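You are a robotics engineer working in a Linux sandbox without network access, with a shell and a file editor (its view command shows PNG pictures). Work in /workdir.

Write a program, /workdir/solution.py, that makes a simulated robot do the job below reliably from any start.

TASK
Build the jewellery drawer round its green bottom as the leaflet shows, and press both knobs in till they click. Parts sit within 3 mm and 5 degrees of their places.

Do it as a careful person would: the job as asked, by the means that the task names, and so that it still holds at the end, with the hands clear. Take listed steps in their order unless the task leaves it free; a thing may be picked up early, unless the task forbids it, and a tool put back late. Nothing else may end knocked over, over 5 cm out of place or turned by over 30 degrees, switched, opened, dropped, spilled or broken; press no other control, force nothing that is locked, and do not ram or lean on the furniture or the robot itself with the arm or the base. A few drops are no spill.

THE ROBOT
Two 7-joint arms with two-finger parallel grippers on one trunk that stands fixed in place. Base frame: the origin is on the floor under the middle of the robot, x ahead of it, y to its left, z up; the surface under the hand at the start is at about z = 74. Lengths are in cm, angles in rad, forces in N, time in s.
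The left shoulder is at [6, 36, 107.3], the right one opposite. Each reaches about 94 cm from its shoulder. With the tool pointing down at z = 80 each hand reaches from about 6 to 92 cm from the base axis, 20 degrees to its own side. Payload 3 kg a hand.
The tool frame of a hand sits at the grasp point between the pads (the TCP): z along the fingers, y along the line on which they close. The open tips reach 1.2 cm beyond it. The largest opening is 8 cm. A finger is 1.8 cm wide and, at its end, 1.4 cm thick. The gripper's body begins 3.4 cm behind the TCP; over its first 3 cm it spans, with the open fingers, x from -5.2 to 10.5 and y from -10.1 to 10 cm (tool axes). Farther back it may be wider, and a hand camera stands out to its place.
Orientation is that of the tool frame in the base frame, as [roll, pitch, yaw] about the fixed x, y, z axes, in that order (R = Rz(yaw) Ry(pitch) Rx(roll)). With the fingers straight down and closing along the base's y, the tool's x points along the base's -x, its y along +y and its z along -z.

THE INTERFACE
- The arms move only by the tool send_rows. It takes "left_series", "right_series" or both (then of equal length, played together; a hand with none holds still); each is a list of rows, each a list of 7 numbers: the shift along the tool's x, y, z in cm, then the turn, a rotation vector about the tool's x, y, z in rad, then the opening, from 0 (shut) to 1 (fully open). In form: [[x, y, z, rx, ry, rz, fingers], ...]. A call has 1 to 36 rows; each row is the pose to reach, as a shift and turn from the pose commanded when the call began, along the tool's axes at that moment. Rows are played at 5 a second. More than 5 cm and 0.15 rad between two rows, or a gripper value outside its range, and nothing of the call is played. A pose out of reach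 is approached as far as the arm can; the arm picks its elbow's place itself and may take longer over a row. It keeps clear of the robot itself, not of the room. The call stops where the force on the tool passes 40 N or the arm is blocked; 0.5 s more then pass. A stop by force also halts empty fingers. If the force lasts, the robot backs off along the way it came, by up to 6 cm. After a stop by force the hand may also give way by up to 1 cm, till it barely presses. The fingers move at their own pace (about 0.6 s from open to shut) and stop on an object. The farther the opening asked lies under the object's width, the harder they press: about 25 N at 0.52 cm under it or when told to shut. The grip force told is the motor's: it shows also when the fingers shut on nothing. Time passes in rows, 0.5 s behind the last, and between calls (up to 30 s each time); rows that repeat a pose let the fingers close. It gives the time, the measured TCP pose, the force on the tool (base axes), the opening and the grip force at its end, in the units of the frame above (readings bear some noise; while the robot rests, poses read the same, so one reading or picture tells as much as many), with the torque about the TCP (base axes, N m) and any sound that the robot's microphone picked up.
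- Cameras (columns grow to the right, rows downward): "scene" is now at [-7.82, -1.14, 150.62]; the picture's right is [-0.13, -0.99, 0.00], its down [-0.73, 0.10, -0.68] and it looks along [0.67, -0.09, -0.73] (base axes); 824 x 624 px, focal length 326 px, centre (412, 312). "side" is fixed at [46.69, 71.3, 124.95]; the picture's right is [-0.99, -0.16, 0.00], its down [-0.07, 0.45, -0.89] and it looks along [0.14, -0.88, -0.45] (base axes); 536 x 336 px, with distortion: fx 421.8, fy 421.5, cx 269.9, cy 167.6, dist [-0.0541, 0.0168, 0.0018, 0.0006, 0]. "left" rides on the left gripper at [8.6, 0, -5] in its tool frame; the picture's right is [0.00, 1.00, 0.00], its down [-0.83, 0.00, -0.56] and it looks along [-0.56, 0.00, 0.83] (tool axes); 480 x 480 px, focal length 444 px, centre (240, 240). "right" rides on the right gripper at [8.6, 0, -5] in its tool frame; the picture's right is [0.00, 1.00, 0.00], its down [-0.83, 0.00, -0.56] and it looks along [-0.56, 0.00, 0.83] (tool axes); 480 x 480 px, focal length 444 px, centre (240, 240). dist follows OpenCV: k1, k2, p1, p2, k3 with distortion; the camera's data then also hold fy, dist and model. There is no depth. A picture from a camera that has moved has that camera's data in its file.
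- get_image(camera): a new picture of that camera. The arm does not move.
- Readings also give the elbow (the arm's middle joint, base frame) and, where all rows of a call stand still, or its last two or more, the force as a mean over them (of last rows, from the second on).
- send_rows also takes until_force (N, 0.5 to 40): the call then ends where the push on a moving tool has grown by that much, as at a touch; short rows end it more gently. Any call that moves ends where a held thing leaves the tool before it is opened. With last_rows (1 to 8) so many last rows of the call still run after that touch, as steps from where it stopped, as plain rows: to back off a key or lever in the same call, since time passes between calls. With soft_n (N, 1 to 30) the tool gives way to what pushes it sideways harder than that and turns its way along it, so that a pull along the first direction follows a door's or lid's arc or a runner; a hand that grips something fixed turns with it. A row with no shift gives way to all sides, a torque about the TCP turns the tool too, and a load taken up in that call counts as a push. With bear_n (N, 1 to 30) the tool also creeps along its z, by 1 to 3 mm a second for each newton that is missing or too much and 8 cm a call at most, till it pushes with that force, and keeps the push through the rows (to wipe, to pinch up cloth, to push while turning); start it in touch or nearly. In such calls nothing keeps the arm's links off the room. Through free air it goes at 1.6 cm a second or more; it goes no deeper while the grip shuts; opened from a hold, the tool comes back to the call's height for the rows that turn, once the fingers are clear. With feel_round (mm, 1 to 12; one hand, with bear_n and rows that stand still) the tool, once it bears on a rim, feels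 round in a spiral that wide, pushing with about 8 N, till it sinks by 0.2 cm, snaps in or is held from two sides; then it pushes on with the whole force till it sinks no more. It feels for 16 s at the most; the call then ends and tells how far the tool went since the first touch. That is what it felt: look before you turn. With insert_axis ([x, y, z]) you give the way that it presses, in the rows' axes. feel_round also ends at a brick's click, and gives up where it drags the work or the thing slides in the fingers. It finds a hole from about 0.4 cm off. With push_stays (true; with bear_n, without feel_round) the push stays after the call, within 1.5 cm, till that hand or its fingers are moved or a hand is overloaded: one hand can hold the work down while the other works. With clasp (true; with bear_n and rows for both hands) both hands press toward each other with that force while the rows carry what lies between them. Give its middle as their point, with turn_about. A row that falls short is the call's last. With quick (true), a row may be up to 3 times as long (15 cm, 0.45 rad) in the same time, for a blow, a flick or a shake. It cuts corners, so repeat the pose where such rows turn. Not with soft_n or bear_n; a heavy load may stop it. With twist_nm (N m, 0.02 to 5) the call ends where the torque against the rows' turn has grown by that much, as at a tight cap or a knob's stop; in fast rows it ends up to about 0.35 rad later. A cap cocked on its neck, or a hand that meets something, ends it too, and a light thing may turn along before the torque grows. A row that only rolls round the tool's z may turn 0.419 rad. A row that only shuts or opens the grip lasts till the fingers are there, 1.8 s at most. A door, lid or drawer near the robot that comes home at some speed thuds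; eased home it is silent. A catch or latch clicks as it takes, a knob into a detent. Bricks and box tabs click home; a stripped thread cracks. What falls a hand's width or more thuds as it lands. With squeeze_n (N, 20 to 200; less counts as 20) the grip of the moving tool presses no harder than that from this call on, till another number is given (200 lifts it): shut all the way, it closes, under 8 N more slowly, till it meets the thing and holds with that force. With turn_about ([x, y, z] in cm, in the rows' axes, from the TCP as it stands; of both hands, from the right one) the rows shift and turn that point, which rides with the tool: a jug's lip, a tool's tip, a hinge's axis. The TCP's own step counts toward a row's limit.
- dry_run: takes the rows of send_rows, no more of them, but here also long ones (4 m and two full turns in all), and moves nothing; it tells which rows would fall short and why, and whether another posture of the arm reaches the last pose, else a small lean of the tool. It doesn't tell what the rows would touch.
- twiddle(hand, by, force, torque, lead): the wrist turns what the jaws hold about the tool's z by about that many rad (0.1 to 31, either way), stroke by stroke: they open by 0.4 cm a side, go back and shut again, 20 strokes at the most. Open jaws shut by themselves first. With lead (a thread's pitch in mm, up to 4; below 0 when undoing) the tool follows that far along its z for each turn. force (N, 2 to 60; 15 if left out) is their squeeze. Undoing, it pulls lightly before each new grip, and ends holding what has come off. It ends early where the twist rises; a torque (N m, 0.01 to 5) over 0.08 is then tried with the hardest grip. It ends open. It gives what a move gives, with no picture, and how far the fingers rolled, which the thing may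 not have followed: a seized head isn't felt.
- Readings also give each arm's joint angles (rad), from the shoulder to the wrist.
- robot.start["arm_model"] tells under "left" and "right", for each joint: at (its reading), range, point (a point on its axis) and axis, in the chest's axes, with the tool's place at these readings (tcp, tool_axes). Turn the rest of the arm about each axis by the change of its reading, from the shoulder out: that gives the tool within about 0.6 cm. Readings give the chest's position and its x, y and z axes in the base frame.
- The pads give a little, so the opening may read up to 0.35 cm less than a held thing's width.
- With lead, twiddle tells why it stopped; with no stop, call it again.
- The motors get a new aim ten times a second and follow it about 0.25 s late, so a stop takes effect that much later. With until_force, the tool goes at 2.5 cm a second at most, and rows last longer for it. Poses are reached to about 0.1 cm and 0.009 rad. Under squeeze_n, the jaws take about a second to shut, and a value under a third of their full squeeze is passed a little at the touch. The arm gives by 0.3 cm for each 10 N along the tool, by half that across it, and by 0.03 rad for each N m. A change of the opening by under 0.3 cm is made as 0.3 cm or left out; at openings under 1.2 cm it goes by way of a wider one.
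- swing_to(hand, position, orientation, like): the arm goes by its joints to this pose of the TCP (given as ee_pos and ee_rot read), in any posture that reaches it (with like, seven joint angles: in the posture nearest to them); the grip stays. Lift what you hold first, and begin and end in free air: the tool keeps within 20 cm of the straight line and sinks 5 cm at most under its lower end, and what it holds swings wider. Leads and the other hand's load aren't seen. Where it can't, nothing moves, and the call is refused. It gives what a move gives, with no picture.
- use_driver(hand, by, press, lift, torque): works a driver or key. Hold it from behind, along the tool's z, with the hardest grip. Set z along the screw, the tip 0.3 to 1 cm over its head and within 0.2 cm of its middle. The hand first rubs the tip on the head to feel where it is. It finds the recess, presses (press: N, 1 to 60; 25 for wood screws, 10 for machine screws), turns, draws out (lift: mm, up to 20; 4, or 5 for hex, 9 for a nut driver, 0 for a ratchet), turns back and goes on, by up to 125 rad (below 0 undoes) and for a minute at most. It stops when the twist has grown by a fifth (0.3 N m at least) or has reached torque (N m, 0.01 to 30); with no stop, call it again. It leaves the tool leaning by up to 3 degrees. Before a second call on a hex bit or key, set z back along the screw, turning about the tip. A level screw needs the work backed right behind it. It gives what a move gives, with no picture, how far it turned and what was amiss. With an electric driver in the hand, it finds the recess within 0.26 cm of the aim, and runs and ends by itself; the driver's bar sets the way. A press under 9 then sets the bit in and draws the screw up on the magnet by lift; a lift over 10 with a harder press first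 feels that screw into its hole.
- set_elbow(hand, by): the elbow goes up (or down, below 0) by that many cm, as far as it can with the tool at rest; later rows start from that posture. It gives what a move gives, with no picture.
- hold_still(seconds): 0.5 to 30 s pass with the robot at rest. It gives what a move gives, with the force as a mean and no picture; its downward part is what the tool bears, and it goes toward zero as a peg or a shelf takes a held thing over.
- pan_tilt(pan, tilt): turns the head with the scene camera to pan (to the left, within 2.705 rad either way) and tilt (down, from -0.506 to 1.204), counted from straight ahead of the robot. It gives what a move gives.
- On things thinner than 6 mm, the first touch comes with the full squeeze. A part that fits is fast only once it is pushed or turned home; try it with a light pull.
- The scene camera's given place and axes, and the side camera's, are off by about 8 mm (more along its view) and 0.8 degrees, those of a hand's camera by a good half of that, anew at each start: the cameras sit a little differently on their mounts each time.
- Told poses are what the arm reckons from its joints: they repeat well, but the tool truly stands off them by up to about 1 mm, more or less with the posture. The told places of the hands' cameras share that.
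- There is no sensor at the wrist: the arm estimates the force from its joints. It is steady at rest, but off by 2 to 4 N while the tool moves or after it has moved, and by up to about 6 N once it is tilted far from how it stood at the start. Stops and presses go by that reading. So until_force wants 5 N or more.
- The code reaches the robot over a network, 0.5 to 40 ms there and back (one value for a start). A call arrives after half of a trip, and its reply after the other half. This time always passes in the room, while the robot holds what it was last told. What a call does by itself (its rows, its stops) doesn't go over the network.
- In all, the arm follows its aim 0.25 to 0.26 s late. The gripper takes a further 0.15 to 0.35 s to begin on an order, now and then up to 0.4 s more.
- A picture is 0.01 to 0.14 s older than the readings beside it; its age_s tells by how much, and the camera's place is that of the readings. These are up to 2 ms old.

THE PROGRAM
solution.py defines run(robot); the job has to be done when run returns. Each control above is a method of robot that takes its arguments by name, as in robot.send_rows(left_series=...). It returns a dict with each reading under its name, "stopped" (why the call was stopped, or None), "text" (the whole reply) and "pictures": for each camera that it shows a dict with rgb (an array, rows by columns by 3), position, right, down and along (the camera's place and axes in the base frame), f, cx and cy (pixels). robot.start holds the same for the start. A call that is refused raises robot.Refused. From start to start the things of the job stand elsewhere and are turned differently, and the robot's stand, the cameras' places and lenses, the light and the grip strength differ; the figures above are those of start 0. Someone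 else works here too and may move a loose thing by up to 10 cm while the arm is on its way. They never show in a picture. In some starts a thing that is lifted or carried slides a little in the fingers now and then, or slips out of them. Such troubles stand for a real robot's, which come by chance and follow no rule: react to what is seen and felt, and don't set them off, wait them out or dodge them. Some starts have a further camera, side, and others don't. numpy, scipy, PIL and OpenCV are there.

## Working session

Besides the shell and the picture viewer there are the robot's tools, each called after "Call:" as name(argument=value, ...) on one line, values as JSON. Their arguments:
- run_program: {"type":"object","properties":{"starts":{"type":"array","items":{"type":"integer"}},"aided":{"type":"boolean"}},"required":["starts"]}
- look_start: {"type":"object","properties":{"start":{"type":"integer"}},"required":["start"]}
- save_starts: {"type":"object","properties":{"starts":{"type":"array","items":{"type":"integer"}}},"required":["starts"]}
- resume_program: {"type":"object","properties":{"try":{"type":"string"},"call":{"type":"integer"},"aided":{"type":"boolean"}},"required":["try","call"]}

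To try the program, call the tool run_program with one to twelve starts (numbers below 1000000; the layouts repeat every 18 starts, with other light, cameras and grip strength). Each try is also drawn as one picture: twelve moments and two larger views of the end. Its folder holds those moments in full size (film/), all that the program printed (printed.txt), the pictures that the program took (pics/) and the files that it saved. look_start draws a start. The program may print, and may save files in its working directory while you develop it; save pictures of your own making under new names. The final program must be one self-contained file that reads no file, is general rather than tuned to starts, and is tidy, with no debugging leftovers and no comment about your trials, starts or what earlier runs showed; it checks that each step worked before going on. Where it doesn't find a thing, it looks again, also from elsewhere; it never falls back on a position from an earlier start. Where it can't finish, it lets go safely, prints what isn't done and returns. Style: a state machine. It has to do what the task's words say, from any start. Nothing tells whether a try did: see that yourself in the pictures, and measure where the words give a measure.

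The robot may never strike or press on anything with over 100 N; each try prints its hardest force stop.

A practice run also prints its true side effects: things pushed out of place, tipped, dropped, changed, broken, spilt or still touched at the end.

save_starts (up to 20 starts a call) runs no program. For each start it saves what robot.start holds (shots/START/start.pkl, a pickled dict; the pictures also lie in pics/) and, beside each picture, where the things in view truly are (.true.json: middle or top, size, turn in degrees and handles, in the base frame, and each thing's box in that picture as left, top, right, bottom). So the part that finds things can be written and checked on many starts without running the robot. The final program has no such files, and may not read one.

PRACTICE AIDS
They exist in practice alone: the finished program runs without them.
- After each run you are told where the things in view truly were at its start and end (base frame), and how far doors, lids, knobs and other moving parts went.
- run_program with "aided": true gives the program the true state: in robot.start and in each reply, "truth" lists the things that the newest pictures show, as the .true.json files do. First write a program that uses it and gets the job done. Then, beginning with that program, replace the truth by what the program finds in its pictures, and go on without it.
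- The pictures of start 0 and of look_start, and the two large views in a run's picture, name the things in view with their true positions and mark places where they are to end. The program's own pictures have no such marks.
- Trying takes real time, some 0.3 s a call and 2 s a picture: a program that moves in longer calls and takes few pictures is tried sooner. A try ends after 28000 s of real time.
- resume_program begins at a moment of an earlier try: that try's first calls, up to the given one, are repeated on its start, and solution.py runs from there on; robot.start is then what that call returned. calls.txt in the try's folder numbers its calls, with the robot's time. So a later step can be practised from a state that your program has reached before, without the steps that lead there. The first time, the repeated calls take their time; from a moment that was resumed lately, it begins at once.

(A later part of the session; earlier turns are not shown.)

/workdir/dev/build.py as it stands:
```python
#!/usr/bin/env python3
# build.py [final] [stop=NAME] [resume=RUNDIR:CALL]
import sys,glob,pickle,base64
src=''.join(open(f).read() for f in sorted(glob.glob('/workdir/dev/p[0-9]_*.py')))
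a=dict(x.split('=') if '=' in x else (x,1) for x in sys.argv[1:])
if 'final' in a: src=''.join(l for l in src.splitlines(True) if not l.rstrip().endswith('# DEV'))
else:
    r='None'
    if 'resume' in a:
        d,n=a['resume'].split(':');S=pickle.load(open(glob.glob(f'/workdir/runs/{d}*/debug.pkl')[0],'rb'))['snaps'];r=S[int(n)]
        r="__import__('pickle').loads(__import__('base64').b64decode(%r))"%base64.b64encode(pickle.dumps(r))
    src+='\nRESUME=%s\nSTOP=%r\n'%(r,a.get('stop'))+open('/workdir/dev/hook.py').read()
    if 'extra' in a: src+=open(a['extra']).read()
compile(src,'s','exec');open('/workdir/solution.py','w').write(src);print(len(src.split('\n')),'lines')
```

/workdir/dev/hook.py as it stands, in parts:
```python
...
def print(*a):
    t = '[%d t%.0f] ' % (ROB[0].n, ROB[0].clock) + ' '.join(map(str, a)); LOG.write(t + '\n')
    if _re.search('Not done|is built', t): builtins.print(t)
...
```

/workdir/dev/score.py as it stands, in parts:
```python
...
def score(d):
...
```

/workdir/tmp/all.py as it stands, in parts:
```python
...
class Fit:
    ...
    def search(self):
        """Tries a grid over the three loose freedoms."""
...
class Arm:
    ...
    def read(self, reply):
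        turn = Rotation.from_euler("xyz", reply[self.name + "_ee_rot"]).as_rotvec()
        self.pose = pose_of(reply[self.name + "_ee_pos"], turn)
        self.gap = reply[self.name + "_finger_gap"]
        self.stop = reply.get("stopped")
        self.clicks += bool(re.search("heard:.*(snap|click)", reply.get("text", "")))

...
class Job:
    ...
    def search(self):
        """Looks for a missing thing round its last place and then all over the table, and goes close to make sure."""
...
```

```bash
cd /workdir && head -c 29000 dev/p5*.py
```

```text
# ---------------------------------------------------------------------------------------- the job

class State(enum.Enum):
    """The states of the job; each names the method of Job that carries it out."""
    SURVEY = "survey"
    REVIEW = "review"
    SEARCH = "search"
    PLAN = "plan"
    SLIDE_BOTTOM = "slide_bottom"
    PICK = "pick"
    HOLD_OUT = "hold_out"
    SET_DOWN = "set_down"
    APPROACH = "approach"
    ALIGN = "align"
    LOWER = "lower"
    SNAP_IN = "snap_in"
    LET_GO = "let_go"
    PRESS_HOME = "press_home"
    CHECK = "check"
    PUT_BACK = "put_back"
    RELEASE = "release"
    FINISH = "finish"
    DONE = "done"


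class Job:
    """The state machine. Each state returns the next one, or raises Trouble and leaves that to recover."""

    ROUNDS, TROUBLES = 24, 10  # what one step of the leaflet may take at the most
    NUDGES = ((0, 0), (0, 0), (0.08, 0), (-0.08, 0), (0, 0.08), (0, -0.08))

    def __init__(self, robot):
        self.arms = [Arm(robot, "left"), Arm(robot, "right")]
        self.fixed, self.loose, self.built = [], [], {}
        self.missing, self.pending = [], []
        self.mat = self.site = self.move = self.doubtful = None
        self.approved, self.clicked, self.proud = set(), set(), {}
        self.rounds, self.troubles, self.overviews = collections.Counter(), collections.Counter(), 0

    def run(self, state=State.SURVEY):
        while state is not State.DONE:
            try:
                state = getattr(self, state.value)()
            except Exception as trouble:
                state = self.recover(state, trouble)
        undone = [step.name for step in STEPS if not self.done(step)]
        print("Not done: " + ", ".join(undone) if undone else "The drawer is built and both knobs have clicked.")

    @property
    def arm(self):
        """The working arm."""
        return self.arms[0]

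    @property
    def holder(self):
        """The arm that holds something, if one does."""
        return next((arm for arm in self.arms if arm.load), None)

    @property
    def scene(self):
        things = [*self.fixed, *self.loose, *self.built.values()]
        return [thing for thing in things if thing not in self.missing] + [arm.hand() for arm in self.arms[1:] if arm.load]

    @property
    def step(self):
        """The first step of the leaflet whose part is not in the drawer."""
        return next((step for step in STEPS if step.name not in self.built), None)

    @property
    def task(self):
        return self.step.name if self.step else "last check"

    @property
    def bottom(self):
        return self.built["bottom"]

    def done(self, step):
        return step.name in self.approved and (step.kind != "knob" or step.name in self.clicked)

    def others(self, thing):
        return [other for other in self.scene if other is not thing]

    # -- getting about

    def use(self, arm):
        """Makes an arm the working one, with the other out of the way unless it holds something out."""
        if arm is not self.arm:
            if not self.arm.load:
                self.travel(self.arm.rest)
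            self.arms.reverse()
        return arm

    def partner(self, arm):
        return self.arms[arm is self.arm]

    def travel(self, goal, opening=8.0):
        """Takes the working hand up, across and down to a pose; empty fingers are set once they are clear."""
        arm = self.arm
        opening = arm.opening if arm.load else opening
        route = plan_route(arm, goal, arm.gap if arm.load else opening, self.others(arm.load and arm.load.thing))
        if apart(arm.aim, route[0])[0] > 0.1:
            arm.go(route[0], stride=1.5, dwell=0)
        arm.opening = opening
        low = apart(route[-2], goal)[0] > 0.1
        arm.go(*route[1:-1], stride=3.0 if arm.load else 4.0, dwell=0 if low else 2)
        if low:
            arm.go(goal, stride=1.2, dwell=2)

    def views_of(self, target, distance, count):
        """Pictures of a point from some sides, by the working arm if it gets there."""
        options = []
        for arm in self.arms:
            if not options or len(options[0][1]) < count:
                options.append((arm, list(itertools.islice(vantages(arm, self.partner(arm), target, distance, self.scene), count))))
        arm, poses = max(options, key=lambda option: len(option[1]))
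        if not poses:
            raise Trouble("no camera gets a view of the place")
        self.use(arm)
        views = []
        for pose in poses:
            self.travel(pose)
            views.append(arm.look())
        return views

    def overview(self):
        """Pictures of the whole table by both hands, from above all that stands on it; each time from other places."""
        dx, dy, twist = ((0, 0, 0), (-3, 4, 0.3), (-2, -3, -0.3))[self.overviews % 3]
        self.overviews += 1
        views = []
        for arm in self.arms:
            arm.move(shift(z=max(105 - arm.pose[2, 3], 0)) @ arm.aim)
            arm.opening = 8.0
            arm.go(arm.rest)
        for arm in self.arms:
            for x, y, distance, yaw, slant in (
                    (45, 33, 39.5, 0, 0), (62, 33, 39.5, 0, 0.1), (82, 33, 42, 0, 0.42), (80, 10, 42.5, 0, 0.46),
                    (62, 10, 40, 0, 0.15), (45, 10, 39.5, 0, 0), (56, 8, 41, -1.3, 0.2), (64, 5, 44, -2.4, 0.5),
                    (72, 15, 44, -0.6, 0.55), (66, 28, 42, 1.0, 0.3)):
                target = (x + dx, (y + dy) * arm.side, TABLE)
                arm.move(arm.aiming(target, distance, (yaw + twist * (not yaw)) * arm.side, slant), dwell=2)
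                views.append(arm.look())
            arm.go(arm.rest)
        return views

    # -- states: finding things

    def survey(self):
        """Calibrates the hand cameras and finds the whole kit."""
        views = self.overview()
        for arm in self.arms:
            own = [view for view in views if view.arm is arm]
            arm.mount = mean_pose([inverse(view.tool) @ view.told for view in own])
            calibrate(arm, own)
        self.take_stock(Finder(views))
        return State.PLAN

    def take_stock(self, finder):
        found, racks = [], []
        for kinds, count, stance in KIT:
            left = list(kinds)
            for _ in range(count):
                thing, merit = finder.find(left, stance, found + racks)
                if merit < 0.2 / self.overviews:
                    raise Trouble(f"a {left[0]} is not in sight")
                found.append(thing)
                if len(left) > 1:
                    left.remove(thing.kind)
            for members, height in RACKS:
                if kinds[0] == members[-1]:
                    racks.append(rack_under([thing for thing in found if thing.kind in members], height))
        self.mat = finder.mat
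        self.fixed = racks + [thing for thing in found if thing.kind in ("leaflet", "stand")]
        self.loose = [thing for thing in found if thing.kind in HOLDS]
        self.built = {"bottom": next(thing for thing in found if thing.kind == "bottom")}
        self.bottom.pose = self.bottom.pose @ spin(Z, np.pi * (self.bottom.pose[0, 1] < 0))

    def review(self):
        """Looks over the whole table for things that are no longer where they were."""
        views = self.overview()
        for thing in self.loose:
            if thing not in self.missing and refit(replace(thing), views, self.others(thing), 0.1).support < 0.35:
                self.missing.append(thing)
        return State.PLAN

    def search(self):
        """Looks for a missing thing round its last place and then all over the table, and goes close to make sure."""
        thing, scene = self.missing[0], self.scene
        last = settled(thing.shape, thing.pose, scene)
        for wide in (False, True):
            views = self.overview() if wide else self.views_of([*thing.middle[:2], TABLE], 36, 3)
            places = []
            for pose in Finder(views, self.mat).sightings(thing.kind, scene) + [last]:
                place = carry(pose, thing.shape.middle)
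                if len(places) < 3 and all(norm(place - earlier) > 5 for earlier in places):
                    places.append(place)
                    finder = Finder(self.views_of(place, 20 + 0.55 * thing.shape.size.max(), 3), self.mat)
                    poses = [pose for pose in [last] + finder.sightings(thing.kind, scene)
                             if norm(carry(pose, thing.shape.middle) - place) < 5]
                    match, support = finder.match(thing.kind, poses[:10], scene)
                    if support > 0.5 - 0.02 * self.troubles[self.task]:
                        return self.found_again(thing, match)
        raise Trouble(f"the {thing.kind} is not in sight")

    def found_again(self, thing, match):
        print(f"found the {thing.kind} at {match.middle.round(1)}")
        self.missing.remove(thing)
        if norm(match.middle - thing.middle) > 1:
            thing.failures.clear()
        if thing is not self.bottom:
            thing.pose, thing.steady = match.pose, match.steady
            return State.PLAN
        ahead = thing.pose[:3, 1] if len(self.built) > 1 else X
        motion = match.pose @ spin(Z, np.pi * (match.pose[:3, 1] @ ahead < 0)) @ inverse(thing.pose)
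        for part in self.built.values():
            part.pose = motion @ part.pose
        self.site = None
        self.approved.clear()
        self.pending = [State.CHECK]
        return State.PLAN

    def track(self, thing, views, reach):
        """Measures a resting thing anew, and makes sure that it is there."""
        start, lenience = thing.pose, 0.85 ** len(thing.failures)
        fit = refit(thing, views, self.scene, reach)
        if fit.support < 0.42 * lenience or (thing.steady and fit.weakest < 0.25 * lenience):
            thing.pose = start
            raise Lost(thing, "is not where it was")

    # -- states: deciding what comes next

    def plan(self):
        """Chooses between searching, clearing the site, sliding the bottom and the leaflet's next step."""
        step = self.step
        self.rounds[self.task] += 1
        if self.rounds[self.task] > self.ROUNDS or self.troubles[self.task] > self.TROUBLES:
            return State.FINISH
        if self.holder:
            self.use(self.partner(self.holder))
            return self.begin(self.moves_from_hand(step))
        if self.missing:
            return State.SEARCH
        if self.pending:
            return self.pending.pop()
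        if step is None:
            return State.FINISH
        racks = [thing for thing in self.fixed if thing.kind == "rack"]
        free = [thing for thing in self.loose if room(thing.corners, racks) > -0.2]
        if len(self.built) > 1:
            self.site = self.bottom.pose
        elif self.site is None:
            self.site = plan_site(self.bottom, free, self.fixed, self.arms)
        obstacles = in_the_way(free, self.bottom.pose, self.site)
        sited = len(self.built) > 1 or "bottom" in self.approved
        for thing in obstacles:
            if thing.kind != step.kind or not sited:
                return self.begin(self.moves_aside(thing, self.arms))
        if not sited:
            return State.SLIDE_BOTTOM
        things = sorted(obstacles or [thing for thing in self.loose if thing.kind == step.kind],
                        key=lambda thing: (len(thing.failures) // 3, not thing.upright, norm(thing.middle - self.site[:3, 3])))
        return self.begin(itertools.chain(
            *[self.moves_onward(thing, step, self.arms) for thing in things],
            *[moves for thing in things for moves in (self.moves_to_hand(thing), self.moves_aside(thing, self.arms, step))]))

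    def begin(self, moves):
        """Takes the first of the moves that its arm can make."""
        for move in itertools.islice(moves, 40):
            pick, place = move.grip.on(move.thing), move.seat.locate() @ move.grip.tool
            goals = [pick @ shift(z=-9), pick, shift(z=move.seat.entry + 5) @ place, shift(z=move.seat.release) @ place]
            if move.arm.reaches(self.partner(move.arm), *goals):
                self.move = move
                return State.PICK
        raise Trouble("the hands find no way to move the next part")

    def moves_onward(self, thing, step, arms):
        """Moves that take an upright part into the drawer, or a lying knob into the stand."""
        scene = self.others(thing)
        if thing.upright:
            count = LIKE_TURNED.get(step.kind, 1)
            seats = [Seat(lambda turn=turn: guided_pose(step, self.built) @ spin(Z, turn), list(self.built.values()),
                          step.entry, step.release, self.bottom.pose[:3, :2] @ step.dodge, step)
                     for turn in np.arange(count) * 2 * np.pi / count]
            yield from plan_moves(thing, upright_grips(step.kind, step.hold), seats, arms, scene)
        elif thing.kind == "knob" and abs(thing.pose[2, 2]) < 0.3:
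            thing.pose = thing.pose @ spin(Z, np.arctan2(-thing.pose[2, 1], -thing.pose[2, 0]))
            for leans, askew in (((0.85, 0.75), 0.1), ((-0.5,), 0.12), ((0.65, -0.4), 0.22)):
                yield from itertools.islice(plan_moves(thing, knob_grips(leans), self.stand_seats(askew), arms, scene), 8)

    def stand_seats(self, lean):
        """The free holes of the stand, for a knob that comes leaning toward the upright hand."""
        stand = next(thing for thing in self.fixed if thing.kind == "stand")
        askew, seats = shift(z=0.45) @ spin(Y, lean) @ shift(z=-0.45), []
        for x, turn in itertools.product((-2.5, 2.5), np.arange(12) * np.pi / 6):
            hole = shift(x, 0, 0.55) @ spin(Z, turn)
            if room(carry(stand.pose @ hole, [[0, 0, 1.4]]), self.loose) > 1:
                seats.append(Seat(lambda pose=hole @ askew: stand.pose @ pose, [stand], 0.7, 0.28, rests=inverse(askew)))
        return seats

    def moves_to_hand(self, thing):
        """Moves that take a lying board by its edges and hold it out upright for the other hand."""
        if thing.shape.size.max() < 10 or abs(thing.pose[2, 2]) > 0.7:
            return
        scene, length = self.others(thing), thing.shape.size.argmax()
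        grips = [grip for grip in square_grips(thing) if abs(grip.tool[2, 1]) > 0.99
                 and abs(grip.tool[length, 3] - HOLDS[thing.kind][0][0][length]) > 5.9]
        for grip in usable(thing, with_skews(thing, grips), self.arms, scene):
            for arm in self.arms:
                tools = [shift(x, y * arm.side, 92) @ spin(X, arm.side * np.pi / 2) @ spin(Z, roll)
                         for x, y, roll in itertools.product((58, 50, 66), (0, 12, -12), (0, np.pi))]
                seats = [Seat(lambda pose=tool @ inverse(grip.tool): pose, offer=True,
                              cost=-0.1 * min(norm(tool[:2, 3] - self.site[:2, 3]), 20))
                         for tool in tools if (tool @ inverse(grip.tool))[2, 2] > 0]
                yield from itertools.islice(plan_moves(thing, [grip], seats, [arm], scene), 3)

    def moves_from_hand(self, step):
        """Moves by which the free hand takes over the board that the other holds out."""
        thing = self.holder.load.thing
        if step and thing.kind == step.kind:
            yield from self.moves_onward(thing, step, [self.arm])
        yield from self.moves_aside(thing, [self.arm], grips=list(upright_grips(thing.kind, 0)))

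    def moves_aside(self, thing, arms, step=None, grips=None):
        """Moves that lay a thing on a free spot: more upright if that can be, and so that a step can go on."""
        scene = self.others(thing)
        crowd = scene + [Thing("drawer", pose, DRAWER) for pose in (self.site, self.bottom.pose) if pose is not None]
        spots, options = free_spots(thing.middle, self.mat, crowd, arms), stances(thing.kind)
        present = max(options, key=lambda stance: stance[2, :3] @ thing.pose[2, :3])
        for stance in [stance for stance in options if stance[2, 2] > present[2, 2] + 0.3] + [present]:
            landed = [replace(grip, landing=landing(thing.shape, grip, stance)) for grip in grips or square_grips(thing)]
            landed = [grip for grip in landed if grip.landing is not None]
            for grip in usable(thing, landed if grips else with_skews(thing, landed), arms, scene):
                seats = [Seat(lambda pose=pose_of(spot * [1, 1, 0], turn * Z) @ grip.landing: pose,
                              rests=inverse(grip.landing) @ stance, cost=cost)
                         for (cost, spot), turn in itertools.product(spots, np.arange(8) * np.pi / 4)]
                for move in itertools.islice(plan_moves(thing, [grip], seats, arms, scene), 60):
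                    laid = Thing(thing.kind, move.seat.locate() @ move.seat.rests)
                    if (room(laid.skin, crowd) > 2.5 and self.mat.distance(laid.skin).max() < -1
                            and (not step or stance is not options[0] or self.leads_on(thing, laid.pose, step))):
                        yield move

    def leads_on(self, thing, pose, step):
        """Whether a step could go on if a thing lay at a pose."""
        before, thing.pose = thing.pose, pose
        move = next(self.moves_onward(thing, step, self.arms), None)
        thing.pose = before
        return move is not None

    # -- states: moving things

    def slide_bottom(self):
        """Draws the bottom to the site under the fingertips, stroke by stroke."""
        bottom = self.bottom
        for stroke in range(16):
            self.track(bottom, self.views_of(bottom.middle, 30, 1), 0.7 if stroke else 0.3)
            if off_site(bottom.pose, self.site) < 0.7:
                self.site = bottom.pose
                self.approved.add("bottom")
                return State.CHECK
            scene = self.others(bottom)
            touches = ((plan_touch([point], 3.0, way, yaw_of(bottom.pose), self.arms, scene), way, pose)
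                       for point, way, pose in plan_strokes(bottom, self.site, scene))
            touch, way, pose = next((option for option in touches if option[0]), (None, None, None))
            if not touch:
                break
            arm, tool = touch
            self.use(arm)
            self.travel(shift(z=1.2) @ tool, 3.0)
            if not arm.feel(shift(z=-0.6) @ tool, 6):
                raise Lost(bottom, "is not under the fingers")
            arm.move(shift(z=-0.35) @ arm.aim, stride=0.2)
            turn = wrap(yaw_of(pose) - yaw_of(bottom.pose))
            arm.move(nudged(arm.aim, np.r_[way, turn * Z], arm.aim[:3, 3]), stride=0.4)
            arm.go(shift(z=1.5) @ arm.aim, stride=0.4)
            bottom.pose = pose
        self.site = None
        raise Trouble("the bottom does not get to its site")

    def pick(self):
        """Goes in on a thing by the hand's camera and grips it."""
        thing, grip, seat = self.move.thing, self.move.grip, self.move.seat
        arm, planned = self.use(self.move.arm), thing.middle
        self.travel(grip.on(thing) @ shift(z=-9))
        first = arm.look()
        self.track(thing, [first], 0.25)
        if norm(thing.middle - planned) > 0.5:
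            return State.PLAN
        arm.opening = grip.opening
        arm.go(grip.on(thing) @ shift(z=-3.2), stride=1.2, dwell=3)
        self.track(thing, [first, arm.look()], 0.08)
        tool = grip.on(thing)
        arm.settle(tool @ shift(z=-2.2), np.zeros((1, 3)), 0.09)
        if arm.feel(tool, 8, 0.3) and apart(arm.pose, tool)[0] > 0.25:
            arm.go(arm.aim @ shift(z=-3), stride=1)
            raise Lost(thing, "is not free for the fingers")
        arm.grip(0, squeeze_n=25 if thing.shape.colour == "red" else 60)
        if not -0.4 < arm.gap - grip.width < 0.25:
            gap = arm.gap
            arm.grip(grip.opening)
            raise Lost(thing, f"is not in the fingers, which have shut to {gap:.1f} cm")
        giver, origin = self.arms[1], thing.pose
        if giver.load:
            origin = None
            giver.grip(8)
            giver.go(giver.aim @ shift(z=-8), giver.rest)
        arm.load = Load(thing, grip, origin, arm.look(), self.scene)
        arm.go(shift(z=1.2) @ arm.aim, stride=0.3, dwell=0)
        return State.HOLD_OUT if seat.offer else State.APPROACH if seat.anchors else State.SET_DOWN

    def hold_out(self):
        """Holds a board upright in the air."""
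        arm, load = self.arm, self.arm.load
        self.travel(self.move.seat.locate() @ inverse(load.pose))
        if load.watch(arm.look(), self.scene):
            self.travel(self.move.seat.locate() @ inverse(load.pose))
        load.thing.pose, load.thing.steady = arm.pose @ load.pose, False
        return State.PLAN

    def set_down(self):
        """Lowers the held thing onto a free spot till it touches."""
        arm, load, seat = self.arm, self.arm.load, self.move.seat
        tool, corners = seat.locate() @ inverse(load.first), load.thing.shape.corners
        sag = carry(tool @ load.first, corners)[:, 2].min() - carry(tool @ load.pose, corners)[:, 2].min()
        self.travel(shift(z=seat.entry + max(sag, 0)) @ tool)
        if arm.feel(shift(z=-0.4) @ tool, 6) and arm.pose[2, 3] > tool[2, 3] + 0.9:
            raise Trouble(f"something is in the way of the {load.thing.kind}")
        return State.LET_GO

    # -- states: fitting a part

    def seat_tool(self, height):
        """The tool's pose with the held thing at a height over its seat."""
        seat = self.move.seat
        low = max(seat.release + 0.1, seat.entry - 1.6) if seat.entry > 1 else 0.05
        dodge = np.multiply(seat.dodge, np.clip((height - low) / max(seat.entry - 0.4 - low, 0.1), 0, 1))
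        nudge = self.bottom.pose[:3, :2] @ self.NUDGES[self.move.attempt]
        return pose_of(height * Z + dodge + nudge) @ seat.locate() @ inverse(self.arm.load.pose)

    def height(self):
        """How far the held thing is over its seat."""
        return self.arm.pose[2, 3] - self.seat_tool(0)[2, 3]

    def sight_in(self):
        """Measures the held thing, and the seat's anchors in a new picture and the first."""
        load, anchors = self.arm.load, self.move.seat.anchors
        views = self.move.views = self.move.views[:1] + [self.arm.look()]
        load.watch(views[-1], self.scene)
        for view in views:
            view.load = Thing(load.thing.kind, view.tool @ load.pose)
        fit = Fit(anchors, views, resting(0.12, 0.004, 0.07), self.others(load.thing)).ground()
        if fit.support < 0.3:
            fit.undo()
            raise Trouble(f"the place for the {load.thing.kind} is not where it was")

    def approach(self):
        """Carries the part over its seat and looks at both."""
        self.travel(self.seat_tool(self.move.seat.entry + 5))
        self.move.views = []
        self.sight_in()
        return State.ALIGN

    def align(self):
        """Looks again from close by and brings the part exactly over its seat."""
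        arm, seat = self.arm, self.move.seat
        arm.go(self.seat_tool(seat.entry + 0.9), stride=0.8, dwell=2)
        self.sight_in()
        if hand_room(self.seat_tool(seat.release), arm.gap, self.others(self.move.thing)) < -0.5:
            raise Trouble(f"the {self.move.thing.kind} sits too far askew in the fingers")
        arm.settle(self.seat_tool(seat.entry + 0.4), carry(arm.load.pose, self.move.thing.shape.bounds.corners))
        return State.LOWER

    def lower(self):
        """Lowers the part by feel, watching that it does not swing in the fingers; if it is caught, it is lifted again."""
        arm, move, seat = self.arm, self.move, self.move.seat
        arm.clicks, last, swung = 0, seat.release or -0.4, False
        for height in np.linspace(seat.entry + 0.4, last, 2 + int((seat.entry - last) / 0.9))[1:]:
            arm.trim()
            touched = arm.feel(self.seat_tool(height))
            if arm.load.size > 10 or (seat.step and (touched or height == last)):
                swung = arm.load.watch(arm.look(), self.scene) and self.askew() > 0.2
            if touched or swung:
                break
        if seat.step and not swung and not seat.release and move.thing.kind != "knob":
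            self.push_down(seat.step)
        if not swung and self.height() < seat.release + 0.45:
            return State.SNAP_IN if seat.step and move.thing.kind == "knob" else State.LET_GO
        print(f"the {move.thing.kind} is caught {self.height():.2f} cm over its seat")
        arm.go(shift(z=seat.entry + 0.7 - self.height()) @ arm.aim, stride=0.4, dwell=0)
        if move.attempt + 1 == len(self.NUDGES):
            raise Trouble(f"the {move.thing.kind} does not go in")
        move.attempt += 1
        return State.ALIGN

    def askew(self):
        """How far the held thing's ends or edges lie off their places, apart from its height."""
        corners = carry(self.arm.load.pose, self.move.thing.shape.bounds.corners)
        return norm(carry(self.arm.pose, corners) - carry(self.seat_tool(self.height()), corners)).max()

    def push_down(self, step):
        """Seats a board that stands a little high: off the bottom's rim if it may rest on that, else by a push."""
        arm, outward = self.arm, self.bottom.pose[:3, :2] @ step.outward
        if 0.1 < self.height() < 1.2:
            arm.feel(self.seat_tool(-0.9), 14, 0.1)
        if 0.3 < self.height() < 0.8 and outward.any():
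            arm.move(pose_of(0.3 * outward) @ arm.aim, stride=0.1)
            arm.feel(pose_of(0.3 * outward) @ self.seat_tool(-0.6), 10, 0.1)
            arm.feel(self.seat_tool(self.height()), 8, 0.1)

    def snap_in(self):
        """Presses the held knob in till it clicks."""
        arm = self.arm
        for force in (20, 30):
            if not arm.clicks:
                arm.feel(shift(z=-2) @ arm.aim, force, 0.1)
        if arm.clicks:
            self.clicked.add(self.move.seat.step.name)
        return State.LET_GO

    def let_go(self):
        """Opens the fingers and lifts the hand clear."""
        arm, thing, seat = self.arm, self.move.thing, self.move.seat
        thing.pose, thing.steady = seat.locate() @ seat.rests, True
        if seat.step:
            self.loose.remove(thing)
            self.built[seat.step.name] = thing
        arm.grip(arm.gap + (0.55 if seat.anchors else 1.0))
        arm.go(shift(z=max(2.5, TABLE + 6.6 - arm.aim[2, 3])) @ arm.aim, stride=0.6, dwell=0)
        if not seat.step:
            if not seat.anchors and thing not in self.missing:
                self.track(thing, self.views_of(thing.middle, 20 + 0.55 * thing.shape.size.max(), 2), 0.3)
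            return State.PLAN
        self.doubtful = seat.step
        return State.PRESS_HOME if thing.kind == "pull" or (thing.kind == "knob" and not arm.clicks) else State.CHECK

    def press_home(self):
        """Presses a part down with the shut fingertips, and feels how high it stands."""
        step = self.doubtful
        part, pose = self.built[step.name], guided_pose(step, self.built)
        size, force = part.shape.size, {"pull": 20, "knob": 30, "roll": 7, "pillow": 7}.get(step.kind, 14)
        along = np.eye(3)[size[:2].argmax()] * size[:2].max()
        self.proud[step.name] = 0.0
        for share in (-0.3, 0.3) if norm(along) > 6 else (0,):
            top = share * along + part.shape.high[2] * Z
            points = carry(pose, [top + [u, v, 0] for u, v in ((0, 0), (0, 0.4), (0, -0.4), (0.4, 0), (-0.4, 0))])
            touch = plan_touch(points, 0.0, np.zeros(3), yaw_of(pose), self.arms, self.others(part))
            if touch:
                arm, tool = touch
                self.use(arm).grip(0, squeeze_n=20)
                self.travel(shift(z=max(step.entry, 2) + 0.6) @ tool, 0.0)
                arm.clicks = 0
                arm.feel(shift(z=-0.6) @ tool, 6)
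                if force > 7:
                    arm.feel(shift(z=-2) @ arm.aim, force, 0.1)
                self.proud[step.name] = max(self.proud[step.name], arm.pose[2, 3] - tool[2, 3])
                if arm.clicks:
                    self.clicked.add(step.name)
                arm.go(shift(z=2) @ arm.aim, stride=0.5, dwell=0)
        return State.CHECK

    # -- states: checking

    def check(self):
        """Looks at the drawer; presses down a part that stands high, and takes out one that is not in its place."""
        views = self.views_of(self.bottom.middle + 2 * Z, 27, 2)
        for reach in (0.2, 1.0):
            whole = Fit(list(self.built.values()), views, resting(reach, 0.06 * reach, 0.08), self.scene)
            if whole.support > 0.35:
                break
            whole.undo()
        else:
            raise Lost(self.bottom, "is not where it was")
        if "end" not in self.built:
            Fit([self.bottom], views, resting(0.12, 0.008, 1e-4), self.scene)
        flaws = [(step, self.flaw(step, views)) for step in STEPS if step.name in self.built]
        whole.ground()
        for step, flaw in reversed(flaws):
            
```

```bash
cd /workdir && tail -c +29001 dev/p5*.py; cat dev/score.py
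```

```text
if not flaw:
                self.approved.add(step.name)
                continue
            print(f"the {step.name} {flaw}")
            self.approved.discard(step.name)
            if flaw == "stands high" and step.name not in self.proud:
                self.doubtful = step
                return State.PRESS_HOME
            if not any(mate[0] == step.name for later in STEPS if later.name in self.built for mate in later.mates):
                self.take_out(step)
        return State.PLAN

    def flaw(self, step, views):
        """Measures a built-in part, and tells what is wrong with it, if anything."""
        part, scene = self.built[step.name], self.others(self.built[step.name])
        size = part.shape.size.max()
        if step.name in self.approved and "end" in self.built:
            glance = Fit([replace(part)], views, resting(0.04, 0.05 / size, 0.03), scene)
            if glance.support > 0.25 or glance.count < 60:
                return None
        seated = Fit([part], views, resting(0.12, 0.15 / size, 1e-4), scene)
        probe = replace(part, steady=False)
        free = refit(probe, views, scene, 0.25)
        rise = (probe.corners - part.corners)[:, 2].max()
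        off = inverse(guided_pose(step, self.built)) @ drawer_frame(step.name, part, self.bottom.pose) @ PLACES[step.name]
        LOG.write(f"  FLAW {step.name}: off {off[:3, 3].round(2)} turned {yaw_of(off):.3f} support {seated.support:.2f} free {free.support:.2f} rise {rise:.2f} proud {self.proud.get(step.name)}\n")  # DEV
        if step.name in self.clicked:
            return None
        if free.support > seated.support + 0.12 and rise > 0.25 and self.proud.get(step.name, 1) > 0.3:
            return "stands high"
        if seated.support < 0.25:
            return "is not in its place"
        if norm(off[:2, 3]) > 0.27 or abs(yaw_of(off)) > min(0.07, 0.6 / size):
            return "sits askew"
        return None

    def take_out(self, step):
        """Counts a part as loose again; it is looked for and then fitted anew."""
        part = self.built.pop(step.name)
        self.loose.append(part)
        self.missing.append(part)
        self.proud.pop(step.name, None)
        self.troubles[step.name] += 1

    # -- states: trouble and the end

    def recover(self, state, trouble):
        """Tells the state that follows a trouble."""
        print(f"{state.value}: {trouble}")
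        self.troubles[self.task] += 1
        count = self.troubles[self.task]
        if isinstance(trouble, Lost) and trouble.thing not in self.missing:
            self.missing.append(trouble.thing)
        if state in (State.PICK, State.HOLD_OUT, State.APPROACH, State.ALIGN, State.LOWER):
            self.move.thing.failures.append((self.move.arm, self.move.grip))
        self.pending = [State.CHECK] + [State.REVIEW] * (count % 2 == 0) if self.built else []
        if state in (State.FINISH, State.RELEASE) and count > self.TROUBLES:
            return State.DONE
        if self.holder:
            return State.RELEASE if state is State.PUT_BACK or count > self.TROUBLES else State.PUT_BACK
        if count > self.TROUBLES:
            return State.FINISH
        return State.PLAN if self.built else State.SURVEY

    def put_back(self):
        """Chooses where the held thing is set down after a trouble: where it came from, or on a free spot."""
        arm = self.use(self.holder)
        load, origin = arm.load, arm.load.origin
        arm.load.origin, load.thing.pose = None, arm.pose @ load.pose
        if origin is not None:
            self.move = Move(load.thing, arm, load.grip, Seat(lambda: origin))
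        else:
            self.move = next(self.moves_aside(load.thing, [arm], grips=[replace(load.grip, skew=None)]), None)
        return State.SET_DOWN if self.move else State.RELEASE

    def release(self):
        """Lets the held thing straight down till it touches, and opens the fingers."""
        arm = self.use(self.holder)
        load = arm.load
        arm.feel(shift(z=TABLE - arm.aim[2, 3]) @ arm.aim, 6, 0.4)
        load.thing.pose = arm.pose @ load.pose
        arm.grip(arm.gap + 1.5)
        arm.move(shift(z=7) @ arm.aim, stride=0.6)
        raise Lost(load.thing, "has been let go")

    def finish(self):
        """Takes both hands clear."""
        if self.holder:
            return State.PUT_BACK
        for arm in self.arms:
            arm.move(shift(z=max(TABLE + 14 - arm.aim[2, 3], 0)) @ arm.aim, stride=1.5)
        for arm in list(self.arms):
            self.travel(self.use(arm).rest)
        return State.DONE


def run(robot):
    Job(robot).run()
import sys,glob,pickle,re,numpy as np
def score(d):
    D=pickle.load(open(d+'/debug.pkl','rb'));L=open(d+'/log.txt').read()
    last={}
    for n in sorted(D['views']):
        T=D['views'][n]['truth']
        if sum(t['name'] in('drawer side','drawer face','drawer end','lined drawer bottom') for t in T)>=4: last=T
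    out=''
    if last:
        b=[t for t in last if t['name']=='lined drawer bottom'][0];a=np.radians(b['yaw']);a=a if np.sin(a)<0 else a+np.pi
        R=np.array([[np.cos(a),np.sin(a),0],[-np.sin(a),np.cos(a),0],[0,0,1]])
        P={'drawer face':[(0,-6.7,2.5)],'drawer end':[(0,6.4,2.5)],'drawer side':[(-9.8,.7,2.5),(9.8,.7,2.5)],'long divider':[(0,0,1.75)],'short divider':[(-3.2,0,1.75),(3.2,0,1.75)],'ring roll':[(-6.4,v,1.85) for v in(-1.25,-3.1,-4.95)],'watch pillow':[(6.4,-3.1,2.3)],'small cover':[(0,-3.1,2.9),(0,3.1,2.9)],'drawer pull':[(-5.8,-8,2.9),(5.8,-8,2.9)],'ebony knob':[(0,-3.1,3.75),(0,3.1,3.75)]}
        E=[]
        for t in last:
            if t['name'] in P:
                p=R@(np.array(t['centre'])-[*b['centre'][:2],74]);e=min(np.linalg.norm(p-q) for q in P[t['name']]);dy=(t['yaw']-b['yaw']+90)%180-90
                E.append((e,t['name'],t['tilt'],0 if 'knob' in t['name'] else dy))
        out='%d parts seen, worst %.2f %s tilt %d yaw %d'%(len(E),*max(E)[:2],max(e[2] for e in E),max(abs(e[3]) for e in E))
    print(d.split('/')[-1],out,'snaps',L.count('heard: snap'))
    for l in L.split('\n'):
        if l.startswith('[') and not re.search(r'\] (height|press|snap [1-9]|calls)',l):
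            m=re.search(r'off \[(.*)\] turned (.*) support (.*) free (.*) dz (.*)',l)
            if m and max(map(abs,map(float,m[1].split())))<.2 and float(m[3])>.6 and float(m[4])-float(m[3])<.13: continue
            print('   ',l[:170])
        elif 'Error' in l or 'File "' in l: print('   ',l[:170])
for p in sys.argv[1:]:
    for d in sorted(glob.glob(f'/workdir/runs/{p}*')): score(d)
```

```bash
cd /workdir && python3 - <<'E'
s=open('dev/score.py').read()
a=s.index("    for l in L.split('\\n'):");b=s.index("for p in sys.argv")
s=s[:a]+'''    for l in L.split('\\n'):
        m=re.search(r'FLAW (.*): off \\[(.*)\\] turned (.*) support (.*) free (.*) rise (.*) proud',l)
        if m:
            if max(map(abs,map(float,m[2].split())))<.17 and float(m[4])>.45 and float(m[5])-float(m[4])<.12: continue
            print('   ',l[:170])
        elif l.startswith('['): print('   ',l[:170])
        elif 'Error' in l or 'File "' in l or 'REFUSED' in l: print('   ',l[:170])
    if ' FLIP' in L: print('    FLIP x',L.count(' FLIP'))
'''+s[b:]
open('dev/score.py','w').write(s)
E
python3 dev/build.py
```

```text
2289 lines
```

Call:
run_program(starts=[0,24,29], aided=true)

```text
start 0: the program ran to its end; ended at 1319 s after 1035 calls; force stops 0; side effects: none; picture: runs/017_start0/film.png
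truly, at the start (base frame, cm): lined drawer bottom middle [72.3, -22.3, 74.2], turned -21.0 degrees; drawer face middle [56.3, -11.4, 76.5], turned -96.0 degrees; drawer end middle [51.2, -12.0, 76.8], turned -90.0 degrees; drawer side middle [73.3, 9.5, 76.8], turned -90.0 degrees; short divider middle [73.3, 18.0, 75.6], turned -90.0 degrees; drawer side middle [73.3, 5.0, 76.8], turned -90.0 degrees; short divider middle [73.3, 13.8, 75.6], turned -90.0 degrees; long divider middle [60.8, 12.5, 75.6], turned -90.0 degrees; ring roll middle [49.5, -43.6, 75.4], turned 165.0 degrees; ring roll middle [57.0, -47.5, 75.4], turned -169.0 degrees; ring roll middle [73.6, -40.5, 75.4], turned -83.0 degrees; watch pillow middle [93.5, -38.8, 75.8], turned 7.0 degrees; small cover middle [52.1, -29.5, 74.5], turned -135.0 degrees; drawer pull middle [46.8, -4.2, 76.1], turned -120.0 degrees; small cover middle [57.3, -41.0, 74.5], turned -90.0 degrees; drawer pull middle [49.6, 3.9, 76.1], turned 64.0 degrees
truly, at the end (base frame, cm): lined drawer bottom middle [65.8, -11.1, 74.2], turned -85.0 degrees; drawer face middle [59.2, -11.7, 76.5], turned -85.0 degrees; drawer end middle [72.3, -10.5, 76.5], turned -85.0 degrees; drawer side middle [65.7, -1.2, 76.5], turned -85.0 degrees; short divider middle [66.2, -14.2, 75.7], turned 95.0 degrees; drawer side middle [67.5, -20.8, 76.5], turned -85.0 degrees; short divider middle [65.7, -7.8, 75.7], turned -85.0 degrees; long divider middle [65.9, -11.0, 75.7], turned -85.0 degrees; ring roll middle [64.1, -4.8, 75.9], turned 95.0 degrees; ring roll middle [60.4, -5.1, 75.9], turned -85.0 degrees; ring roll middle [62.3, -5.0, 75.9], turned -85.0 degrees; watch pillow middle [63.3, -17.8, 76.3], turned -85.0 degrees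; small cover middle [62.8, -11.3, 76.9], turned -85.0 degrees; drawer pull middle [57.3, -6.0, 76.9], turned -85.0 degrees; small cover middle [68.9, -10.7, 76.9], turned -85.0 degrees; drawer pull middle [58.3, -17.5, 76.9], turned -85.0 degrees
[1035 t1320] The drawer is built and both knobs have clicked.

start 24: the program ran to its end; ended at 1261 s after 959 calls; force stops 0; side effects: none; picture: runs/017_start24/film.png
truly, at the start (base frame, cm): lined drawer bottom middle [66.9, -8.2, 74.2], turned -80.0 degrees; drawer face middle [56.0, -2.1, 76.5], turned -93.0 degrees; drawer end middle [51.2, -7.0, 76.8], turned -90.0 degrees; drawer side middle [73.3, 14.5, 76.8], turned -90.0 degrees; short divider middle [73.3, 23.0, 75.6], turned -90.0 degrees; drawer side middle [73.3, 10.0, 76.8], turned -90.0 degrees; short divider middle [73.3, 18.8, 75.6], turned -90.0 degrees; long divider middle [60.8, 17.5, 75.6], turned -90.0 degrees; ring roll middle [68.7, -27.0, 75.4], turned -147.0 degrees; ring roll middle [59.5, -32.9, 75.4], turned -18.0 degrees; ring roll middle [58.5, -25.7, 75.4], turned -90.0 degrees; watch pillow middle [89.3, -40.5, 75.8], turned 77.0 degrees; small cover middle [69.6, -43.2, 74.5], turned -58.0 degrees; drawer pull middle [47.2, 9.7, 76.1], turned 104.0 degrees; small cover middle [52.0, -42.4, 74.5], turned -63.0 degrees; drawer pull middle [79.9, 3.8, 76.1], turned 123.0 degrees
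truly, at the end (base frame, cm): lined drawer bottom middle [64.0, -5.7, 74.2], turned -88.0 degrees; drawer face middle [57.3, -6.0, 76.5], turned -88.0 degrees; drawer end middle [70.5, -5.4, 76.5], turned -88.0 degrees; drawer side middle [64.4, 4.2, 76.5], turned -88.0 degrees; short divider middle [64.2, -8.8, 75.7], turned -87.0 degrees; drawer side middle [65.2, -15.5, 76.5], turned -88.0 degrees; short divider middle [64.0, -2.4, 75.7], turned -87.0 degrees; long divider middle [64.1, -5.6, 75.7], turned -88.0 degrees; ring roll middle [60.7, 0.7, 75.9], turned -88.0 degrees; ring roll middle [58.9, 0.6, 75.9], turned -88.0 degrees; ring roll middle [62.5, 0.7, 75.9], turned -87.0 degrees; watch pillow middle [61.1, -12.1, 76.3], turned 92.0 degrees; small cover middle [67.2, -5.5, 76.9], turned -88.0 degrees; drawer pull middle [56.2, -11.8, 76.9], turned -88.0 degrees; small cover middle [61.0, -5.8, 76.9], turned -88.0 degrees; drawer pull middle [55.7, -0.2, 76.9], turned -88.0 degrees
[959 t1261] The drawer is built and both knobs have clicked.

start 29: the program ran to its end; ended at 1193 s after 938 calls; force stops 0; side effects: none; picture: runs/017_start29/film.png
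truly, at the start (base frame, cm): lined drawer bottom middle [67.9, -2.1, 74.2], turned -95.0 degrees; drawer face middle [53.8, -2.0, 76.5], turned 100.0 degrees; drawer end middle [46.2, -2.0, 76.8], turned -90.0 degrees; drawer side middle [68.3, 19.5, 76.8], turned -90.0 degrees; short divider middle [68.3, 28.0, 75.6], turned -90.0 degrees; drawer side middle [68.3, 15.0, 76.8], turned -90.0 degrees; short divider middle [68.3, 23.8, 75.6], turned -90.0 degrees; long divider middle [55.8, 22.5, 75.6], turned -90.0 degrees; ring roll middle [64.7, -16.9, 75.4], turned -24.0 degrees; ring roll middle [78.4, -27.9, 75.4], turned -12.0 degrees; ring roll middle [45.4, -31.7, 75.4], turned -142.0 degrees; watch pillow middle [76.2, -35.4, 75.8], turned 152.0 degrees; small cover middle [48.0, -19.5, 74.5], turned -152.0 degrees; drawer pull middle [45.8, 21.4, 76.1], turned -170.0 degrees; small cover middle [53.7, -29.1, 74.5], turned -112.0 degrees; drawer pull middle [50.1, 30.5, 76.1], turned 46.0 degrees
truly, at the end (base frame, cm): lined drawer bottom middle [65.4, 0.6, 74.2], turned -97.0 degrees; drawer face middle [58.8, 1.5, 76.5], turned -97.0 degrees; drawer end middle [71.8, -0.2, 76.5], turned -97.0 degrees; drawer side middle [67.4, 10.3, 76.5], turned -97.0 degrees; short divider middle [65.1, -2.5, 75.7], turned 83.0 degrees; drawer side middle [65.0, -9.2, 76.5], turned -97.0 degrees; short divider middle [65.9, 3.8, 75.7], turned -97.0 degrees; long divider middle [65.5, 0.7, 75.7], turned -97.0 degrees; ring roll middle [65.0, 7.2, 75.9], turned -97.0 degrees; ring roll middle [63.2, 7.4, 75.9], turned -97.0 degrees; ring roll middle [61.3, 7.6, 75.9], turned -97.0 degrees; watch pillow middle [61.5, -5.3, 76.3], turned 83.0 degrees; small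 cover middle [62.4, 1.1, 76.9], turned -98.0 degrees; drawer pull middle [58.1, 7.4, 76.9], turned -97.0 degrees; small cover middle [68.5, 0.3, 76.9], turned -97.0 degrees; drawer pull middle [56.7, -4.1, 76.9], turned -97.0 degrees
[938 t1193] Not done: left divider
```

```bash
cd /workdir && python3 dev/score.py 017
```

```text
017_start0 15 parts seen, worst 0.22 short divider tilt 2 yaw 0 snaps 2
    [260 t358] the end has moved 0.39 cm in the fingers
    [260 t358] the end is caught 2.84 cm over its seat
    [354 t460] the short divider has moved 1.52 cm in the fingers
    [354 t460] the short divider is caught 0.16 cm over its seat
    [361 t468] the short divider has moved 0.43 cm in the fingers
    [361 t468] the short divider is caught 3.82 cm over its seat
    [364 t471] the short divider has moved 1.09 cm in the fingers
    [417 t531] the short divider has moved 1.63 cm in the fingers
    [417 t531] the short divider is caught -0.31 cm over its seat
    [420 t536] the short divider has moved 0.21 cm in the fingers
    [423 t539] the short divider has moved 0.52 cm in the fingers
    [423 t539] the short divider is caught 3.96 cm over its seat
    [426 t542] the short divider has moved 1.23 cm in the fingers
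    [443 t558] the short divider has moved 1.63 cm in the fingers
    [443 t558] the short divider is caught -0.23 cm over its seat
    [449 t566] the short divider has moved 0.48 cm in the fingers
    [449 t566] the short divider is caught 3.89 cm over its seat
    [452 t568] the short divider has moved 1.26 cm in the fingers
    [463 t579] the short divider has moved 0.28 cm in the fingers
    [467 t582] the short divider has moved 1.53 cm in the fingers
    [467 t582] the short divider is caught 0.14 cm over its seat
    [476 t593] the short divider has moved 0.34 cm in the fingers
    [476 t593] the short divider is caught 3.13 cm over its seat
    [477 t594] lower: the short divider does not go in
    [524 t660] the short divider has moved 1.59 cm in the fingers
    [524 t660] the short divider is caught -0.26 cm over its seat
    [527 t665] the short divider has moved 0.44 cm in the fingers
    [534 t672] the short divider has moved 0.53 cm in the fingers
    [534 t672] the short divider is caught 4.14 cm over its seat
    [537 t674] the short divider has moved 1.03 cm in the fingers
    [553 t689] the short divider has moved 0.11 cm in the fingers
    [568 t711] pick: the roll is not where it was
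    [587 t733] found the roll at [ 82.7 -44.2  75.4]
    [700 t876] pick: the pillow is not in the fingers, which have shut to 5.4 cm
    [711 t893] found the pillow at [ 93.6 -38.8  75.8]
    [763 t966] the pillow has moved 0.18 cm in the fingers
    [854 t1075] the knob has moved 0.11 cm in the fingers
    [915 t1151] the knob is caught 0.85 cm over its seat
    [1035 t1320] The drawer is built and both knobs have clicked.
    [1035 t1320] calls 1035 cpu 82
017_start24 15 parts seen, worst 0.16 drawer side tilt 2 yaw 1 snaps 2
    [165 t234] approach: the right side has slipped out of the fingers
    [183 t255] found the right side at [73.4  9.7 76.6]
      FLAW left side: off [-0.07  0.12 -0.  ] turned -0.004 support 0.53 free 0.72 rise -0.25 proud None
      FLAW left side: off [-0.05  0.11 -0.  ] turned -0.002 support 0.60 free 0.73 rise -0.13 proud None
    [254 t345] the end has moved 0.54 cm in the fingers
    [254 t345] the end is caught 3.75 cm over its seat
    [497 t633] the roll has moved 0.17 cm in the fingers
    [497 t633] the roll is caught 2.41 cm over its seat
    [500 t636] the roll has moved 0.15 cm in the fingers
    [533 t678] the pillow has moved 0.27 cm in the fingers
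    [618 t789] pick: the right arm did not get there: stopped in row 3 (right hand): the held thing left the tool; the commanded pose is now the measured one
    [619 t790] set_down: the cover has slipped out of the fingers
    [638 t809] found the cover at [ 56.1 -39.   74.5]
      FLAW left divider: off [-0.08  0.03 -0.  ] turned -0.027 support 0.23 free 0.32 rise 0.14 proud None
      FLAW right divider: off [-0.01  0.05  0.  ] turned -0.002 support 0.26 free 0.17 rise -0.01 proud None
    [719 t917] the left divider is not in its place
    [734 t939] the knob has moved 0.08 cm in the fingers
      FLAW left divider: off [-0.05 -0.08 -0.  ] turned -0.036 support 0.30 free 0.29 rise 0.47 proud None
    [959 t1261] The drawer is built and both knobs have clicked.
    [959 t1261] calls 959 cpu 82
    FLIP x 6
017_start29 15 parts seen, worst 0.15 long divider tilt 2 yaw 1 snaps 2
    [83 t140] slide_bottom: the bottom is not where it was
    [101 t156] found the bottom at [67.3  3.2 74.3]
    [399 t490] the short divider has moved 1.46 cm in the fingers
    [399 t490] the short divider is caught 0.24 cm over its seat
    [405 t498] the short divider has moved 0.44 cm in the fingers
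    [405 t498] the short divider is caught 3.88 cm over its seat
    [408 t500] the short divider has moved 1.09 cm in the fingers
    [415 t508] the short divider is caught 4.33 cm over its seat
    [425 t516] the short divider is caught 4.39 cm over its seat
    [435 t525] the short divider is caught 4.40 cm over its seat
    [453 t542] the short divider has moved 1.64 cm in the fingers
    [453 t542] the short divider is caught 0.31 cm over its seat
    [454 t545] lower: the short divider does not go in
    [458 t554] set_down: something is in the way of the short divider
    [676 t841] the pillow has moved 0.47 cm in the fingers
      FLAW right divider: off [-0.05  0.12  0.  ] turned 0.003 support 0.23 free 0.24 rise 0.13 proud None
    [749 t932] the right divider is not in its place
      FLAW left divider: off [-0.07  0.13  0.  ] turned 0.016 support 0.20 free 0.22 rise 0.60 proud None
    [804 t1002] the left divider is not in its place
    [846 t1055] the knob has moved 0.05 cm in the fingers
      FLAW left divider: off [-0.09  0.22  0.  ] turned 0.018 support 0.17 free 0.26 rise 0.43 proud None
    [856 t1068] the left divider is not in its place
      FLAW left divider: off [-0.16  0.27  0.  ] turned 0.012 support 0.21 free 0.27 rise 0.40 proud None
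    [892 t1122] the left divider is not in its place
      FLAW left divider: off [-0.08  0.31  0.  ] turned 0.004 support 0.49 free 0.43 rise 0.44 proud None
    [933 t1183] the left divider sits askew
    [938 t1193] Not done: left divider
    [938 t1193] calls 938 cpu 72
```

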